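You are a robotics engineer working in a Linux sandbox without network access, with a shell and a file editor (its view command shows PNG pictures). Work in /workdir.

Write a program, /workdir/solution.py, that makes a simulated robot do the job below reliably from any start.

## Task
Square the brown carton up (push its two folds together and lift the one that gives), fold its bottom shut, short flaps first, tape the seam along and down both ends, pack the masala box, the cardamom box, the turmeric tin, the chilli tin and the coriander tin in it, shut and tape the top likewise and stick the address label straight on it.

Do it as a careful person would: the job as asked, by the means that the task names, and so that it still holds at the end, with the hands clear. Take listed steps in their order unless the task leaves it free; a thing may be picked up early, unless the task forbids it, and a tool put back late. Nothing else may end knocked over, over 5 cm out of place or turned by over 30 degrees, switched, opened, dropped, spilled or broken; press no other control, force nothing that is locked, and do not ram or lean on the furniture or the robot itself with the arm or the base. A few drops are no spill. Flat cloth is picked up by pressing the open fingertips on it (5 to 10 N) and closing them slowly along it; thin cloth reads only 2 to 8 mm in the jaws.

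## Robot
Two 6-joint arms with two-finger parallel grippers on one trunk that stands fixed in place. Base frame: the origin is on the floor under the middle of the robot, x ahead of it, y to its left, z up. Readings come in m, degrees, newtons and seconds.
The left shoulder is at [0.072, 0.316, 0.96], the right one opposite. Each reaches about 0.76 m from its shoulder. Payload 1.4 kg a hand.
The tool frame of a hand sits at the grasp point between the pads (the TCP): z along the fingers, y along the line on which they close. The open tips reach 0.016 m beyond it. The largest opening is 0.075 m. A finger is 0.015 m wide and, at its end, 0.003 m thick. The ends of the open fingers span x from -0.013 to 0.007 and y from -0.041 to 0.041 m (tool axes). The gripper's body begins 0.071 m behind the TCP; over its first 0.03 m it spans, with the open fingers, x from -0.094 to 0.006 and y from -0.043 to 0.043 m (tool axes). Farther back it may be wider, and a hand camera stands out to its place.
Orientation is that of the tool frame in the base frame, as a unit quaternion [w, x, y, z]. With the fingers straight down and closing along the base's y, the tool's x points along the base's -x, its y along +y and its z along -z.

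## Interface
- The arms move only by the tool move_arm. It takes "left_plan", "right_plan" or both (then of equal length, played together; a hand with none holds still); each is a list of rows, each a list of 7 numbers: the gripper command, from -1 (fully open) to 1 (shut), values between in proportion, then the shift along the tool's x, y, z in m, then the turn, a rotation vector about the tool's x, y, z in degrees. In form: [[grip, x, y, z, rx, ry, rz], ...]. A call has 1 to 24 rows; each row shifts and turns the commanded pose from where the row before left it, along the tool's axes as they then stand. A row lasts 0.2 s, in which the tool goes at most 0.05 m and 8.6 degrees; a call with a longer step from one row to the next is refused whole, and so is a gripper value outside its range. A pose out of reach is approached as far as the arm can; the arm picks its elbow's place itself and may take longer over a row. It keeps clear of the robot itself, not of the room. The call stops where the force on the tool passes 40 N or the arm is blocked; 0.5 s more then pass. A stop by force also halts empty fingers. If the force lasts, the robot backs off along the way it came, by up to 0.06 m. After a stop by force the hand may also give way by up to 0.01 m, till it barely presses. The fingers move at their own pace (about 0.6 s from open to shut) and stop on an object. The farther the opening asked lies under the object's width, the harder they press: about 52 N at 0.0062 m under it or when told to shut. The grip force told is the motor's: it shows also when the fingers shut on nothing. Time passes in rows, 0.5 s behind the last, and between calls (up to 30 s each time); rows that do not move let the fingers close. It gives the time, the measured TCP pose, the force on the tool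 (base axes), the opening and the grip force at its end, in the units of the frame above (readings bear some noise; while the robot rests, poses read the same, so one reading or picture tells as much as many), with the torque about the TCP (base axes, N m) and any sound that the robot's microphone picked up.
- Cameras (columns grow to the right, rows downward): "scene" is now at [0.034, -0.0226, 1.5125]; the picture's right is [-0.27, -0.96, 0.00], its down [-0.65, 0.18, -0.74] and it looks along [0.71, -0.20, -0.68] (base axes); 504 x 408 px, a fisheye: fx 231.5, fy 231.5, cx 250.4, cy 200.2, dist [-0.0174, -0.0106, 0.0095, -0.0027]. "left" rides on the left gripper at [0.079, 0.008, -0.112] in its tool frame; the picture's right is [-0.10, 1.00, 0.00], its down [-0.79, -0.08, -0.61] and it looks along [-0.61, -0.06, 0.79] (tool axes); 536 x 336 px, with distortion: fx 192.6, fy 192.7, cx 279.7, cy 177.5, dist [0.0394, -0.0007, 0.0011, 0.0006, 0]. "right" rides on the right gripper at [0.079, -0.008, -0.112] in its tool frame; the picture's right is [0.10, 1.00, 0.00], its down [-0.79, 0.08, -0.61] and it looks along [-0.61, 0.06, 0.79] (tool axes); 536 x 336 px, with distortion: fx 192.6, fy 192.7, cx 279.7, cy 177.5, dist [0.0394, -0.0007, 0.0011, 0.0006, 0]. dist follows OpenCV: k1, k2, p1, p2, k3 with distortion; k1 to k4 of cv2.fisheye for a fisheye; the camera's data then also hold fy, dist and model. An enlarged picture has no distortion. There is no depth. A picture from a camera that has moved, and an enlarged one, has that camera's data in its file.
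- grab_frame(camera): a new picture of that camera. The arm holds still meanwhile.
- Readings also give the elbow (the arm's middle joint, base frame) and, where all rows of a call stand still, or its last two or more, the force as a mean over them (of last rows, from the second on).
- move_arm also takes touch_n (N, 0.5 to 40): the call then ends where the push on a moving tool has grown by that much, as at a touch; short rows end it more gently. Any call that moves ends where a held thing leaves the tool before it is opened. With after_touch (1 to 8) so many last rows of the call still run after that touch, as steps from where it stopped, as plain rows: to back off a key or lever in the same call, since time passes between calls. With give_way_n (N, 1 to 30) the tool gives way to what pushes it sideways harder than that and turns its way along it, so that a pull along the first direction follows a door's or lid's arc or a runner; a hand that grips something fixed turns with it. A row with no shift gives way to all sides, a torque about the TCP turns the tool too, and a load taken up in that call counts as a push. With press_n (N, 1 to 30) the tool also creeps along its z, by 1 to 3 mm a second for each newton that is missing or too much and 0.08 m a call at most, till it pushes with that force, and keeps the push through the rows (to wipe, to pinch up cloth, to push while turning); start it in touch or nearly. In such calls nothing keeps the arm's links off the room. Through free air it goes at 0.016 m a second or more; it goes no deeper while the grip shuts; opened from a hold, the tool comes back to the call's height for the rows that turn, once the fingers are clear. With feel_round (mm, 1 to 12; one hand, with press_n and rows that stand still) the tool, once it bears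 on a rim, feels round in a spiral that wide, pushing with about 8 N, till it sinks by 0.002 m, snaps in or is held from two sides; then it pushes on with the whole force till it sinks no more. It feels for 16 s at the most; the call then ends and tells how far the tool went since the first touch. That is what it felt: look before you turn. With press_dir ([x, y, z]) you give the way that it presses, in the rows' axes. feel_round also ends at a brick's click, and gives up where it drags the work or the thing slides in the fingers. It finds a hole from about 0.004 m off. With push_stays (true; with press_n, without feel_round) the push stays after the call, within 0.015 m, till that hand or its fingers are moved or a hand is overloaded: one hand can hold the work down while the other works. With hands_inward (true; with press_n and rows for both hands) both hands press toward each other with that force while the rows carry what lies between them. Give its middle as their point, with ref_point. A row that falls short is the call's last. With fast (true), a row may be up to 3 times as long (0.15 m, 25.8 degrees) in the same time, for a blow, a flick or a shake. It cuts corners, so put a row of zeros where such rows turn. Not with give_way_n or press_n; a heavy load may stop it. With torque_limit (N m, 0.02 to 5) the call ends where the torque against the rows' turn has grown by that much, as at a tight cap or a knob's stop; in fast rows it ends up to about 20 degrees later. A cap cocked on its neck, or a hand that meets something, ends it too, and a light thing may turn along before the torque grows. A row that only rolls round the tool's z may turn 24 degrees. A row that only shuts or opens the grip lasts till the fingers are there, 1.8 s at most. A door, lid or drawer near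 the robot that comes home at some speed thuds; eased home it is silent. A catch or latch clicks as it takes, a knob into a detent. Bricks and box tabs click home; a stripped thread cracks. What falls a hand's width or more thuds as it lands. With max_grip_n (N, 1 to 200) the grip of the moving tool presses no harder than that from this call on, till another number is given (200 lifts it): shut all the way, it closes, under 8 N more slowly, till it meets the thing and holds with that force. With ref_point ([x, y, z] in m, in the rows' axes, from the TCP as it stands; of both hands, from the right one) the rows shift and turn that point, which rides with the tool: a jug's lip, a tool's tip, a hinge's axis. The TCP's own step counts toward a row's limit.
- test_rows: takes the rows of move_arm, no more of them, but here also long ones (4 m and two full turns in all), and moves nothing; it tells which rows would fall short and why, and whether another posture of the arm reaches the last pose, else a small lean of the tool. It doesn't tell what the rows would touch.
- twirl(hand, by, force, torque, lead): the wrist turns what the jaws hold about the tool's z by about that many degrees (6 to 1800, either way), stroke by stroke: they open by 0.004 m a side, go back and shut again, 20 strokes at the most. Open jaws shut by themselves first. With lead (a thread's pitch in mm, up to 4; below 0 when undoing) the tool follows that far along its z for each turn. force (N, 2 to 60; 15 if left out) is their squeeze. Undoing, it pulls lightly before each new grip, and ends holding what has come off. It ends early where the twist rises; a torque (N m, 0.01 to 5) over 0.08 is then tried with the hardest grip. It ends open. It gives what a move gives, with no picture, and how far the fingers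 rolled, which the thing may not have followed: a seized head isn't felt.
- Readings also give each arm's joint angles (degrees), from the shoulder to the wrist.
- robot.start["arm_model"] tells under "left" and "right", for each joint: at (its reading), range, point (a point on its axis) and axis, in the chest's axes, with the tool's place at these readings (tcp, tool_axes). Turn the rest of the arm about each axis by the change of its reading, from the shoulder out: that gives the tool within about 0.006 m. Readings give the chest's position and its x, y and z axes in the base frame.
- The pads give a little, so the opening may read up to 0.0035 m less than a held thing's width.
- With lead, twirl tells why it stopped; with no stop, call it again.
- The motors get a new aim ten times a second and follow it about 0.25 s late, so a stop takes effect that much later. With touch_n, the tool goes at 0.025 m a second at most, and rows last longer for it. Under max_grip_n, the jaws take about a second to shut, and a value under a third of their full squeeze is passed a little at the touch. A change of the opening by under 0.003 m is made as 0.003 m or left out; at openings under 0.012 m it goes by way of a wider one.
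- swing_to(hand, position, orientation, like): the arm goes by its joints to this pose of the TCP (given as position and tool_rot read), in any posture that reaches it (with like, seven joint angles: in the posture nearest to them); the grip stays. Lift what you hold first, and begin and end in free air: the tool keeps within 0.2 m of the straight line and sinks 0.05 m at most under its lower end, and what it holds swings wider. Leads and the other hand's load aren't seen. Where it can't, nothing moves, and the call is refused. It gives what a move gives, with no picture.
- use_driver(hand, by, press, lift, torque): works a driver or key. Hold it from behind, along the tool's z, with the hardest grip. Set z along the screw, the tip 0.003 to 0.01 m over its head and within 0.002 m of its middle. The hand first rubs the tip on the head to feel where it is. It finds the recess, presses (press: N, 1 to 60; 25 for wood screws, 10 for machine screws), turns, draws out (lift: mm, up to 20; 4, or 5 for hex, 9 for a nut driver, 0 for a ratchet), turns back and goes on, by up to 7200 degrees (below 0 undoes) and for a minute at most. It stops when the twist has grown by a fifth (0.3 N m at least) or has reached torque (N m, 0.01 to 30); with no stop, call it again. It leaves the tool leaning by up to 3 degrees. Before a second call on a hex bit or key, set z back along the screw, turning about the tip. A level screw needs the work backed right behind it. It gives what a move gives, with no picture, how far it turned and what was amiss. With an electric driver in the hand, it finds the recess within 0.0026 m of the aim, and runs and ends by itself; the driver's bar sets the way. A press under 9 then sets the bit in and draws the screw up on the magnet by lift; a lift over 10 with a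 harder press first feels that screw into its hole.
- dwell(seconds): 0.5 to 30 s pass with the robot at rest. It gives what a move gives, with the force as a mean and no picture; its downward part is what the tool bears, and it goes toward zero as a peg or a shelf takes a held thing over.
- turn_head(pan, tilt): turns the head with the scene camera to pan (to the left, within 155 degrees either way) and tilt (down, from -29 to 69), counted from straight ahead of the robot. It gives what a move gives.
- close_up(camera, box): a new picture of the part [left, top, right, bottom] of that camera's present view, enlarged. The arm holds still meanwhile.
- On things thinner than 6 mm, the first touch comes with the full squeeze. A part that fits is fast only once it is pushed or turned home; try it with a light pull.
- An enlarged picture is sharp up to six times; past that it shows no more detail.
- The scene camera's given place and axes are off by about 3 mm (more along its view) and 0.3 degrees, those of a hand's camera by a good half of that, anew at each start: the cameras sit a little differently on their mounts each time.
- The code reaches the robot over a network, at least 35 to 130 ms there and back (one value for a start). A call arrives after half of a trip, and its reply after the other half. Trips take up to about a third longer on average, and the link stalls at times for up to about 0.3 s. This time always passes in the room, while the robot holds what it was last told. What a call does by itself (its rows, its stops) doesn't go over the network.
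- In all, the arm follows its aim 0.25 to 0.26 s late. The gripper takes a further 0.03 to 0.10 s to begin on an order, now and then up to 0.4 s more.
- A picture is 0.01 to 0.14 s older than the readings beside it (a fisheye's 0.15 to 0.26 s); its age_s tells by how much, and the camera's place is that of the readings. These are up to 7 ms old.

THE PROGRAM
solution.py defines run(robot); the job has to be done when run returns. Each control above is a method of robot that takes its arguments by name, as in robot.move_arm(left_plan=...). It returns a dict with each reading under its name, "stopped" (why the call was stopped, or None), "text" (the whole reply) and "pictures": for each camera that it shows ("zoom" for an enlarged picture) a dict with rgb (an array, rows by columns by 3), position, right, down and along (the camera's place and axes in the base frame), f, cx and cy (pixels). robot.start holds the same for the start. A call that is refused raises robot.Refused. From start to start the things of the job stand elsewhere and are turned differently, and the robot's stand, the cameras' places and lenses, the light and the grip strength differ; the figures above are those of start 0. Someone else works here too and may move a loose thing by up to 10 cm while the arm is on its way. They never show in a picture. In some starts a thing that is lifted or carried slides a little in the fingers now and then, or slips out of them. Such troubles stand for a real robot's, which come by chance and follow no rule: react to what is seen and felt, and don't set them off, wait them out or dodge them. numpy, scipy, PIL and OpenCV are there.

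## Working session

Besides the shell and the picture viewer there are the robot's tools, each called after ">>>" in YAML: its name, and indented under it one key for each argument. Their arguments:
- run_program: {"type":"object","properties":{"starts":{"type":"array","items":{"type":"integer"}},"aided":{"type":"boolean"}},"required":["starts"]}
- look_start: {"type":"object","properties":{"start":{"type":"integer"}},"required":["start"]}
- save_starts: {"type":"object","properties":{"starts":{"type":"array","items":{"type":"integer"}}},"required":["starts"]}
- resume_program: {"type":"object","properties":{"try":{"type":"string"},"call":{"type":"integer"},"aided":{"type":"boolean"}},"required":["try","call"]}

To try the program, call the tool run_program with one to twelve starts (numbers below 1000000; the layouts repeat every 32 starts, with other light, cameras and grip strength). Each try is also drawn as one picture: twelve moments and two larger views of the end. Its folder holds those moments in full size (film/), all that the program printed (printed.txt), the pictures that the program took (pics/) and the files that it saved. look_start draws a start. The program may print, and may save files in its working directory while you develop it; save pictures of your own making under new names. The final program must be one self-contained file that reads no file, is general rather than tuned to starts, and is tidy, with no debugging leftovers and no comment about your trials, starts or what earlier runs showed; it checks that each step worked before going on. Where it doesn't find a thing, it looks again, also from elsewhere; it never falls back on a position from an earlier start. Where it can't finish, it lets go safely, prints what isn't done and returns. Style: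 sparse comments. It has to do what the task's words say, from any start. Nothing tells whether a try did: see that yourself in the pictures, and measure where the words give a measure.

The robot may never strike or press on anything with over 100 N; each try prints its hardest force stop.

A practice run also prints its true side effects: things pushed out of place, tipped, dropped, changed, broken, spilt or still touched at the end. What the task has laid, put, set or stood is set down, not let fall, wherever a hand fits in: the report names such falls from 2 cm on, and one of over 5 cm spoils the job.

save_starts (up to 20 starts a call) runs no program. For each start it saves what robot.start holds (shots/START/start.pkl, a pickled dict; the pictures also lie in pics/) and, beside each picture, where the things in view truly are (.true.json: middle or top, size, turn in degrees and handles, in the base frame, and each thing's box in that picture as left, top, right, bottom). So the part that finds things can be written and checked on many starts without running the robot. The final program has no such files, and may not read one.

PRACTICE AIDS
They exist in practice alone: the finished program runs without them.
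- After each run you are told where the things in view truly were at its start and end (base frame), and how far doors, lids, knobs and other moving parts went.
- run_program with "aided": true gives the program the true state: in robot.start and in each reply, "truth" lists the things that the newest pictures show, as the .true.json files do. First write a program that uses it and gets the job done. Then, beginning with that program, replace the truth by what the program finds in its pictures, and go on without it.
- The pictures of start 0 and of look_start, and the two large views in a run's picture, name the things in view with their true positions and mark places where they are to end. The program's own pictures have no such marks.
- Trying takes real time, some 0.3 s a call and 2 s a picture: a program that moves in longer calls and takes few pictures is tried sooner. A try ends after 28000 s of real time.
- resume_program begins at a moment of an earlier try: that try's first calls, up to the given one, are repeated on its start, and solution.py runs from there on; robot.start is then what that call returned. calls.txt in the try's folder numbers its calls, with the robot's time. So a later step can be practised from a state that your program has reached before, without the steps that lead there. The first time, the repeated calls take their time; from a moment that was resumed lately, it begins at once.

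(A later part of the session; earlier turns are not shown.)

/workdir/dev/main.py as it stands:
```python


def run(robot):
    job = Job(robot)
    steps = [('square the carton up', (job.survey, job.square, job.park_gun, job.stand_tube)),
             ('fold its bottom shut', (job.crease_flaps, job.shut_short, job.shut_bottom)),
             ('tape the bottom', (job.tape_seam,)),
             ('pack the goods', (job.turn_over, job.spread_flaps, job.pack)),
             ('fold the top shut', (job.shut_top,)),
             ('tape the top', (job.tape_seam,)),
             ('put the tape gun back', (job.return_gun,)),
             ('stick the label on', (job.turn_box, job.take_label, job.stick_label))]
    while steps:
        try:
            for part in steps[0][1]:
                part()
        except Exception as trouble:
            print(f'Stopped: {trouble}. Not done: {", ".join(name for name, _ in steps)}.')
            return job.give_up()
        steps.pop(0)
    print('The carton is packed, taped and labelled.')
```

View /tmp/a.png

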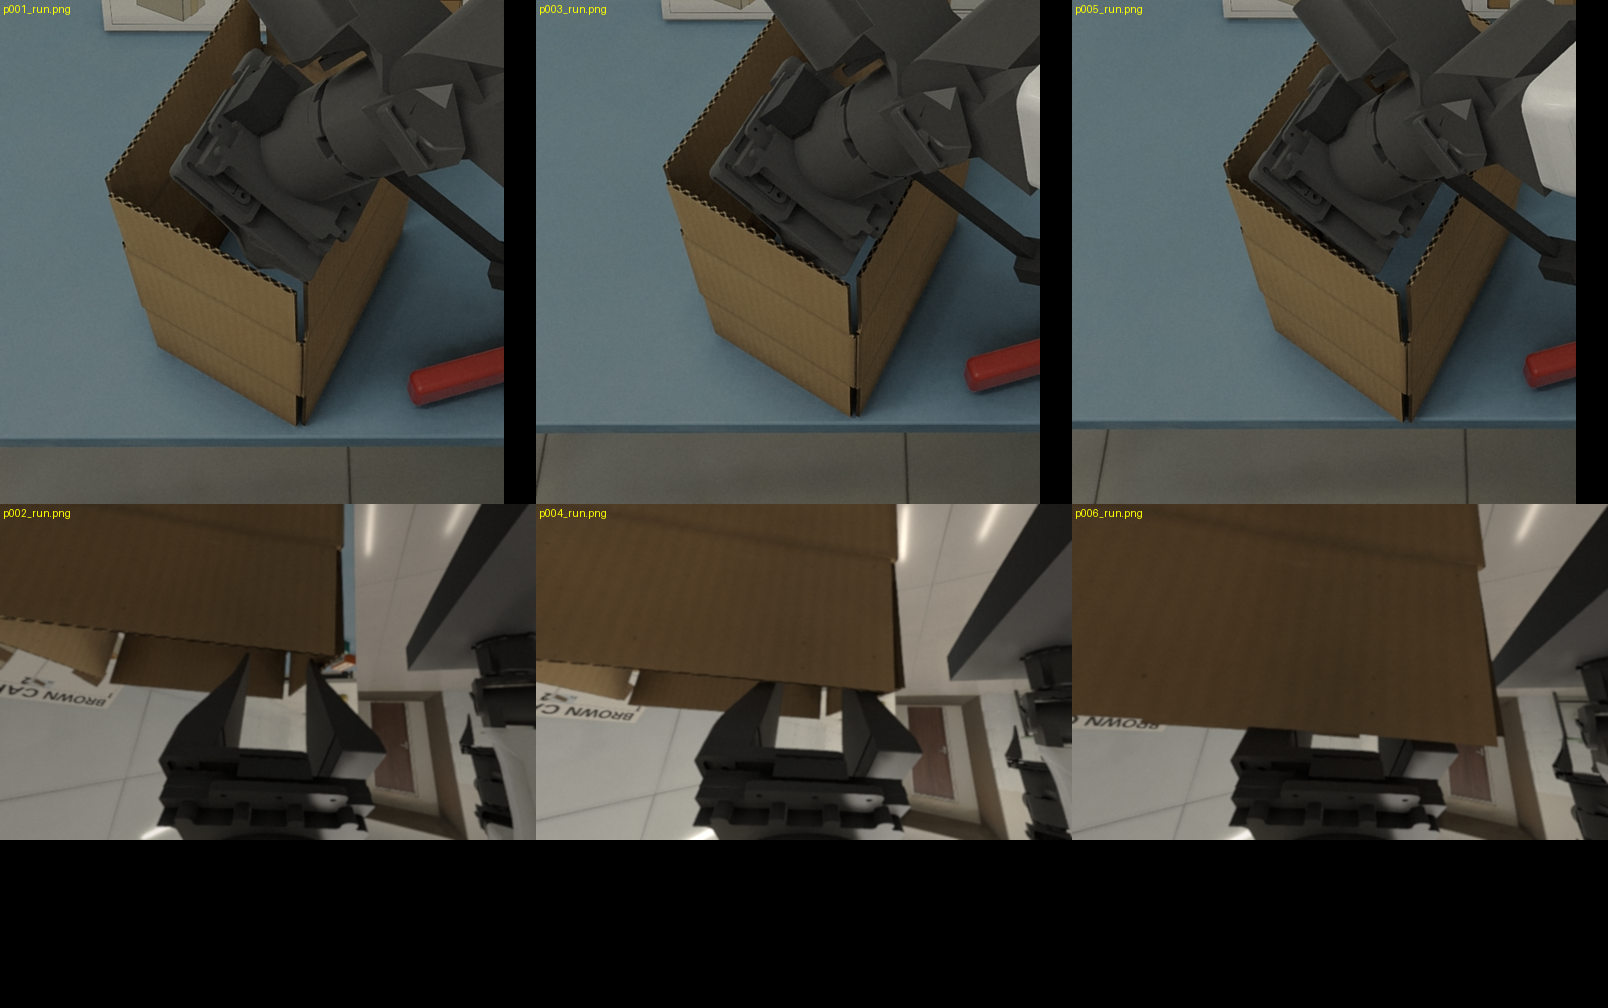

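```bash
cd /workdir/dev; wc -l base.py see.py job.py main.py; cat base.py
```

```text
   394 base.py
   442 see.py
  1625 job.py
    21 main.py
  2482 total
from contextlib import suppress
from functools import lru_cache, partial

import numpy as np
import cv2
from scipy.spatial.transform import Rotation as Rot
from scipy.optimize import least_squares

TABLE = 0.74
X, Y, Z = np.eye(3)
SWEEP = np.array([1.0, 1.0, 0.8, 0.5, 0.5, 0.3])
STIFFNESS = np.array([350.0, 350.0, 350.0, 10.0, 11.0, 10.0])


def vec(*a):
    return np.array(a, float)


def unit(v):
    v = np.asarray(v, float)
    return v / np.linalg.norm(v)


def rot(axis, deg):
    return Rot.from_rotvec(unit(axis) * np.radians(deg)).as_matrix()


def turn_between(Ra, Rb):
    return Rot.from_matrix(Ra.T @ Rb).as_rotvec(degrees=True)


def tool(z, x):
    """Tool frame with the fingers along z and the camera on the side of x."""
    z = unit(z)
    x = unit(np.asarray(x, float) - z * np.dot(x, z))
    return np.column_stack([x, np.cross(z, x), z])


def down(yaw=0.0):
    return rot(Z, yaw) @ tool(-Z, -X)


def wrap(a, period=360.0):
    return (a + period / 2) % period - period / 2


def heading(v):
    return np.degrees(np.arctan2(v[1], v[0]))


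def sincos(deg):
    return np.sin(np.radians(deg)), np.cos(np.radians(deg))


def yawed(deg):
    s, c = sincos(deg)
    return np.array([[c, -s, 0], [s, c, 0], [0, 0, 1.0]])


def lifted(p, z):
    return vec(p[0], p[1], z)


class Chain:
    def __init__(self, model, chest, side):
        used = [0, 1, 3, 4, 5, 6]
        self.side = side
        self.at = np.radians(np.array(model['at'])[used])
        self.limits = np.radians(np.array(model['range'])[used])
        self.points = np.array(model['point'])[used] + chest
        self.axes = np.array([unit(a) for a in np.array(model['axis'])[used]])
        self.cross = [np.cross(np.eye(3), a) for a in self.axes]
        self.tcp = np.array(model['tcp']) + chest
        self.R = Rot.from_matrix(np.array(model['tool_axes']).T).as_matrix()
        self.level = [v[0] for v in self.fk(np.radians([[0, 0, 90, 0, 90, 0]]))]
        self.base = lifted(self.level[2][0], 0)

    def fk(self, Q):
        """Tool positions and orientations, and the joints' points and axes, for rows of joint angles."""
        R, t, P, A = np.tile(np.eye(3), (len(Q), 1, 1)), np.zeros((len(Q), 3)), [], []
        for i in range(6):
            P.append(R @ self.points[i] + t)
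            A.append(R @ self.axes[i])
            a, K = (Q[:, i] - self.at[i])[:, None, None], self.cross[i]
            R = R @ (np.eye(3) + np.sin(a) * K + (1 - np.cos(a)) * (K @ K))
            t = P[-1] - R @ self.points[i]
        return R @ self.tcp + t, R @ self.R, np.stack(P, 1), np.stack(A, 1)

    def ik(self, p, R):
        """Joint angles for one or many poses, and their margin in degrees to the limits (below 0: out of reach)."""
        tcp, flat, (_, shoulder, elbow, knuckle, wrist, _), _ = self.level
        wrist, fore, upper = lifted(wrist, knuckle[2]), knuckle - elbow, elbow[2] - shoulder[2]
        M = R @ flat.T
        w = p + M @ (wrist - tcp) - self.base
        swing = np.arctan2(w[..., 1], w[..., 0])
        c, s = np.cos(swing), np.sin(swing)
        aside = M[..., 1, :] * c[..., None] - M[..., 0, :] * s[..., None]
        pitch = np.arctan2(-M[..., 2, 0], M[..., 0, 0] * c + M[..., 1, 0] * s)
        link, long = wrist[0] - knuckle[0], np.hypot(fore[0], fore[2])
        out = np.hypot(w[..., 0], w[..., 1]) - link * np.cos(pitch) - shoulder[0] + self.base[0]
        up = w[..., 2] + link * np.sin(pitch) - shoulder[2]
        bend = np.arccos(np.clip((out ** 2 + up ** 2 - upper ** 2 - long ** 2) / (2 * upper * long), -1, 1))
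        q2 = np.arctan2(out, up) - np.arctan2(long * np.sin(bend), upper + long * np.cos(bend))
        q3 = bend + np.arctan2(fore[2], fore[0])
        q = np.stack([-self.side * swing, q2, q3, pitch - q2 - q3 + np.pi / 2, np.pi / 2 + self.side * np.arcsin(np.clip(aside[..., 0], -1, 1)),
                      self.side * np.arctan2(aside[..., 2], aside[..., 1])], -1)
        margin = np.minimum(q - self.limits[:, 0], self.limits[:, 1] - q).min(-1)
        return q, np.degrees(np.minimum(margin, 0.5 * bend - 0.12))


class Arm:
    def __init__(self, name, start):
        self.name = name
        self.side = 1 if name == 'left' else -1
        self.chain = Chain(start['arm_model'][name], np.array(start['chest position']), self.side)
        self.let_go()
        self.read(start)
        self.resync()
        self.grip = 1.0 if self.squeeze > 5 else opening(self.gap)

    def read(self, r):
        n = self.name
        w, x, y, z = r[n + '_tool_rot']
        self.p = np.array(r[n + '_position'])
        self.R = Rot.from_quat([x, y, z, w]).as_matrix()
        self.q = np.radians(np.array(r[n + '_joint angles'])[[0, 1, 3, 4, 5, 6]])
        self.force = np.array(r.get(n + '_mean force', r[n + '_contact_force']))
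        self.torque = np.array(r[n + '_wrist_torque'])
        self.gap = r[n + '_finger_gap']
        self.squeeze = r[n + '_gripper_force']

    @property
    def tip(self):
        return self.p + 0.016 * self.R[:, 2]

    def let_go(self):
        self.load, self.put_back = np.zeros((0, 4)), None

    def resync(self):
        self.cp, self.cR = self.sent = self.p, self.R
        self.trim, self.twist = np.zeros(3), np.eye(3)

    def balls(self, Q, gap, loaded=True):
        """Centres and radii of balls that cover arm, hand and load, for rows of joint angles."""
        p, R, P, A = self.chain.fk(np.atleast_2d(Q))
        hand = np.vstack([hand_spheres(gap), self.load[:None if loaded else 0]])
        joints = (p + R @ vec(-0.044, 0, -0.185), P[:, 3], P[:, 2], P[:, 1])
        links = [np.linspace(a, b, n, axis=1) for a, b, n in zip(joints, joints[1:], (3, 7, 7))]
        motor = joints[0] + 0.062 * self.side * A[:, 4]
        centres = np.concatenate([p[:, None] + hand[:, :3] @ R.transpose(0, 2, 1), motor[:, None], *links], axis=1)
        return centres, np.r_[hand[:, 3], np.full(18, 0.038)]

    def loaded(self, p, R, *pushes):
        """The command under which the soft arm rests at p, R while it exerts each (force, at point)."""
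        q = self.chain.ik(p, R)[0][None]
        p0, _, P, A = (v[0] for v in self.chain.fk(q))
        tau = sum(np.cross(A, at - P) @ force for force, at in pushes)
        p1, R1, _, _ = self.chain.fk(q + tau / STIFFNESS)
        return p + p1[0] - p0, R1[0]

    def margin(self, p, R):
        return self.chain.ik(p, R)[1]

    def leant(self, p, R, margin=5):
        """R with the fingers leant outward as far as the arm needs to reach p."""
        leans = Rot.from_rotvec(np.arange(0, 60, 1.5)[:, None] * unit(np.cross(p - self.chain.base, Z)), degrees=True).as_matrix() @ R
        return leans[np.argmax(self.margin(p, leans) > margin)]


def opening(gap):
    return float(np.clip(1 - 2 * gap / 0.075, -1, 1))


def subdivided(ways, step, turn):
    """Ways of equal length, filled in so that no row of any of them shifts or turns too far."""
    full = [[way[0]] for way in ways]
    for k in range(1, len(ways[0])):
        legs = [(way[k][0] - way[k - 1][0], turn_between(way[k - 1][1], way[k][1])) for way in ways]
        n = max(1, *(int(np.ceil(max(np.linalg.norm(d) / step, np.linalg.norm(r) / turn) - 1e-6)) for d, r in legs))
        for rows, way, (d, r) in zip(full, ways, legs):
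            (p, R, _), grip = way[k - 1], way[k][2]
            rows += [(p + d * s, R @ Rot.from_rotvec(r * s, degrees=True).as_matrix(), grip) for s in np.arange(1, n + 1) / n]
    return full


class Upset(Exception):
    """A step went wrong in a way that another try may mend."""


class Body:
    def __init__(self, robot):
        self.robot = robot
        self.L, self.R = Arm('left', robot.start), Arm('right', robot.start)
        self.last = robot.start
        self.heard = []
        self.blocks = {'table': [(vec(0.7, 0, TABLE - 0.1), np.eye(3), vec(1.0, 2.0, 0.2))],
                       'trunk': [(vec(-0.03, 0, 1.1), np.eye(3), vec(0.1, 0.12, 1.0)), (vec(0.04, 0, 0.875), np.eye(3), vec(0.244, 0.836, 0.04))]}
        self.dice = np.random.default_rng(0)

    def take(self, r):
        if 'left_position' in r:
            self.L.read(r)
            self.R.read(r)
            self.last = r
            self.heard += str(r.get('heard', '')).split(', ')
        return r

    def move(self, paths, step=0.035, turn=7.5, rest=0, strict=True, **options):
        """Plays waypoints (position, orientation, grip) of one or both arms in step. Tells why it stopped, if it did."""
        wanted, ways = {}, []
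        for a, way in paths.items():
            wanted[a] = (a.cp, a.cR, a.grip)
            ways.append([(*a.sent, a.grip)])
            for k in range(max(len(w) for w in paths.values())):
                p, R, g = (old if new is None else new for old, new in zip(wanted[a], (*way[min(k, len(way) - 1)], None, None)))
                wanted[a] = (p, a.leant(p, R, 0), g)
                ways[-1].append((p + a.trim, a.twist @ wanted[a][1], g))
        ways = [[way[0]] + [(p, a.leant(p, R, 0), g) for p, R, g in way[1:]] for a, way in zip(paths, subdivided(ways, step, turn))]
        ways = dict(zip(paths, subdivided(ways, 0.049, 8.5)))
        rows = {a: [[float(v) for v in (g, *(R0.T @ (p - p0)), *turn_between(R0, R))] for (p0, R0, _), (p, R, g) in zip(way, way[1:])]
                + [[float(way[-1][2])] + [0.0] * 6] * rest for a, way in ways.items()}
        total = len(next(iter(rows.values())))
        size = int(np.ceil(total / np.ceil(total / 24)))
        for i in range(0, total, size):
            r = self.take(self.robot.move_arm(**{a.name + '_plan': rows[a][i:i + size] for a in paths}, **options))
            why = r['stopped'] or next((k for k in r if 'out of reach' in k), None)
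            if why:
                for a in paths:
                    a.resync()
                    a.grip = rows[a][i][0]
                lost = [a for a in (self.L, self.R) if 'left the tool' in why and a.name + ' hand' in why and len(a.load)]
                for a in lost:
                    a.let_go()
                if strict or lost:
                    raise Upset(why)
                return why
        for a in paths:
            a.cp, a.cR, a.grip = np.array(wanted[a][0]), np.array(wanted[a][1]), wanted[a][2]
            a.sent = ways[a][-1][:2]
        return None

    def settle(self, *arms, pose=None, within=0.002):
        """Trims the commands till the soft arms read the wanted poses."""
        for _ in range(3):
            off = {a: pose or (a.cp, a.cR) for a in arms}
            off = {a: (p, R) for a, (p, R) in off.items()
                   if np.linalg.norm(p - a.p) > within or np.linalg.norm(turn_between(a.R, R)) > 1.2}
            if not off:
                return
            for a, (p, R) in off.items():
                a.trim = a.trim + p - a.p
                a.twist = a.twist @ R @ a.R.T
            self.move({a: [(None,)] for a in off}, rest=1)

    def feel(self, poses, way, start=0.008, most=0.014):
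        """Moves the hands in small steps along way till each bears on something. Tells how far beyond its pose that is."""
        self.move({a: [(p - start * way, *more)] for a, (p, *more) in poses.items()}, step=0.014)
        going = list(poses)
        for depth in np.arange(0.005 - start, most + 0.003, 0.005):
            before = {a: a.p for a in going}
            self.move({a: [(poses[a][0] + depth * way,)] for a in going}, rest=1)
            going = [a for a in going if (a.p - before[a]) @ way > 0.0022]
            if not going:
                break
        return {a: (a.p - poses[a][0]) @ way for a in poses}

    def other(self, arm):
        return self.R if arm is self.L else self.L

    def rooms(self, arm, Q, gap):
        """How far the arm stays from each thing and from the robot itself, for rows of joint angles."""
        (c, r), other = arm.balls(Q, gap), self.other(arm)
        return {'other arm': apart(c, r, *other.balls(other.q, other.gap)), 'upper arm': apart(c[:, :-17], r[:-17], c[:, -5:], r[-5:]),
                **{name: np.min([(outside(c, *k) - r).min(1) for k in blocks], axis=0) for name, blocks in self.blocks.items()}}

    def room(self, arm, Q, gap, ignore=()):
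        return np.min([room for name, room in self.rooms(arm, Q, gap).items() if name not in ignore], axis=0)

    def route(self, arm, goal, gap, wide=0.028):
        """Joint corners of a short way to the goal that keeps off everything known."""
        ends = np.array([arm.q, goal])
        tight = self.rooms(arm, ends, gap)
        tips = arm.chain.fk(ends)[0]

        def lack(way):
            Q = np.vstack([np.linspace(a, b, 2 + int(np.abs(b - a).max() / 0.07)) for a, b in zip(way, way[1:])])
            near = np.linalg.norm(arm.chain.fk(Q)[0][:, None] - tips, axis=2)
            return max((np.minimum(wide, (tight[name] - 0.004 + 0.2 * near).min(1)) - room).max() for name, room in self.rooms(arm, Q, gap).items())

        def cost(way):
            return 400 * max(lack(way), 0) + sum(np.linalg.norm((b - a) * SWEEP) for a, b in zip(way, way[1:]))

        if lack(ends) <= 0:
            return ends
        low, high = (arm.chain.limits + vec(0.12, -0.12)).T
        lifts = [np.radians([0, -a, -e, 0, 0, 0]) for a in (0, 10, 25) for e in (0, 15, 30)]
        ways = [np.array([ends[0], *np.clip(ends + d, low, high), ends[1]]) for d in lifts]
        best, way = min(((cost(w), w) for w in ways), key=lambda cw: cw[0])
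        for k in range(400):
            if k >= 40 and k % 20 == 0 and lack(way) <= 0.001:
                break
            trial = way.copy()
            moved = self.dice.choice([[1, 0], [0, 1], [1, 1]])[:, None] * self.dice.normal(0, self.dice.choice([0.05, 0.15, 0.4]), 6)
            trial[1:3] = np.clip(trial[1:3] + moved, low, high)
            c = cost(trial)
            if c < best:
                best, way = c, trial
        return way

    def travel(self, goals, **options):
        """Takes arms through free air to poses (position, orientation and grip, if that changes)."""
        for a, (p, R, *grip) in goals.items():
            R = a.leant(p, R, 0)
            gap = max(a.gap, 0.0375 * (1 - grip[0])) if grip else a.gap
            for last in (False, True):
                way = self.route(a, a.chain.ik(p, R)[0], gap)
                Q = np.vstack([np.linspace(u, v, 2 + int(np.abs(v - u).max() / 0.17))[1:] for u, v in zip(way, way[1:])])
                a.trim, a.twist = np.zeros(3), np.eye(3)
                poses = list(zip(*a.chain.fk(Q)[:2]))[:-1] + [(p, R)]
                why = self.move({a: [(*w, *grip) for w in poses]}, strict=last, **{'step': 0.045, 'turn': 8.4, **options})
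                if not why:
                    break
                if 'out of reach' not in why:
                    raise Upset(why)

    def go(self, arm, p=None, R=None, grip=None, **options):
        return self.move({arm: [(p, R, grip)]}, **options)

    def play(self, *way, **options):
        return self.move({a: [poses[a] for poses in way] for a in way[0]}, **options)


class View:
    def __init__(self, pic):
        self.rgb = np.asarray(pic['rgb'])
        self.o = np.array(pic['position'], float)
        self.R = Rot.from_matrix(np.column_stack([pic['right'], pic['down'], pic['along']])).as_matrix()
        self.K = np.array([[pic['f'], 0, pic['cx']], [0, pic.get('fy', pic['f']), pic['cy']], [0, 0, 1.0]])
        self.fisheye = pic.get('model') == 'fisheye'
        self.dist = np.array(pic.get('dist', np.zeros(5)), float)

    def project(self, points):
        c = (np.asarray(points, float) - self.o) @ self.R
        flat = c.reshape(-1, 3)
        k = self.dist
        if self.fisheye:
            r = np.hypot(flat[:, 0], flat[:, 1]) + 1e-12
            t = np.arctan2(r, flat[:, 2])
            s = t * (1 + k[0] * t ** 2 + k[1] * t ** 4 + k[2] * t ** 6 + k[3] * t ** 8) / r
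            u, v = flat[:, 0] * s, flat[:, 1] * s
        else:
            x, y = (flat[:, :2] / np.maximum(flat[:, 2:], 1e-3)).T
            r2 = np.minimum(x * x + y * y, 9.0)
            s = 1 + k[0] * r2 + k[1] * r2 ** 2
            u = x * s + 2 * k[2] * x * y + k[3] * (r2 + 2 * x * x)
            v = y * s + k[2] * (r2 + 2 * y * y) + 2 * k[3] * x * y
        uv = np.stack([u * self.K[0, 0] + self.K[0, 2], v * self.K[1, 1] + self.K[1, 2]], -1)
        return uv.reshape(c.shape[:-1] + (2,))

    def rays(self, uv):
        uv = np.asarray(uv, float)
        undo = cv2.fisheye.undistortPoints if self.fisheye else cv2.undistortPoints
        n = undo(uv.reshape(-1, 1, 2), self.K, self.dist).reshape(-1, 2)
        return (np.c_[n, np.ones(len(n))] @ self.R.T).reshape(uv.shape[:-1] + (3,))

    def on_plane(self, uv, z):
        d = self.rays(uv)
        return self.o + d * (z - self.o[2]) / d[..., 2:]


@lru_cache(64)
def hand_spheres(gap):
    """Rows of x, y, z, radius in the tool frame."""
    s = []
    for z, thick in ((0.013, 0.003), (0.004, 0.006), (-0.008, 0.009), (-0.022, 0.013), (-0.038, 0.019), (-0.055, 0.026)):
        r, back = thick / 2, -0.005 - 1.26 * (0.015 - z)
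        for x in np.linspace(0.006 - r, back + r, 2 + int(-back / 0.015)):
            s += [(x, side * (gap / 2 + r), z, r) for side in (-1, 1)]
    s += [(x, y, -0.083, 0.012) for x in np.linspace(-0.085, -0.006, 6) for y in np.linspace(-0.035, 0.035, 5)]
    s += [(-0.044, 0, z, 0.032) for z in (-0.115, -0.14, -0.165)]
    s += [(0.08, 0, -0.125, 0.019), (0.055, 0, -0.13, 0.013), (0.03, 0, -0.13, 0.013), (0.005, 0, -0.13, 0.013)]
    return np.array(s)


def apart(centres, radii, others, sizes):
    """The least gap between two sets of balls, for each row."""
    d = (centres ** 2).sum(2)[:, :, None] + (others ** 2).sum(2)[:, None] - 2 * centres @ others.transpose(0, 2, 1)
    return (np.sqrt(np.maximum(d, 0)) - radii[:, None] - sizes).min((1, 2))


def outside(points, middle, axes, size):
    """Signed distance of points from a block."""
    d = np.abs((points - middle) @ axes) - np.asarray(size) / 2
    return np.linalg.norm(np.maximum(d, 0), axis=-1) + np.minimum(d.max(-1), 0)
```

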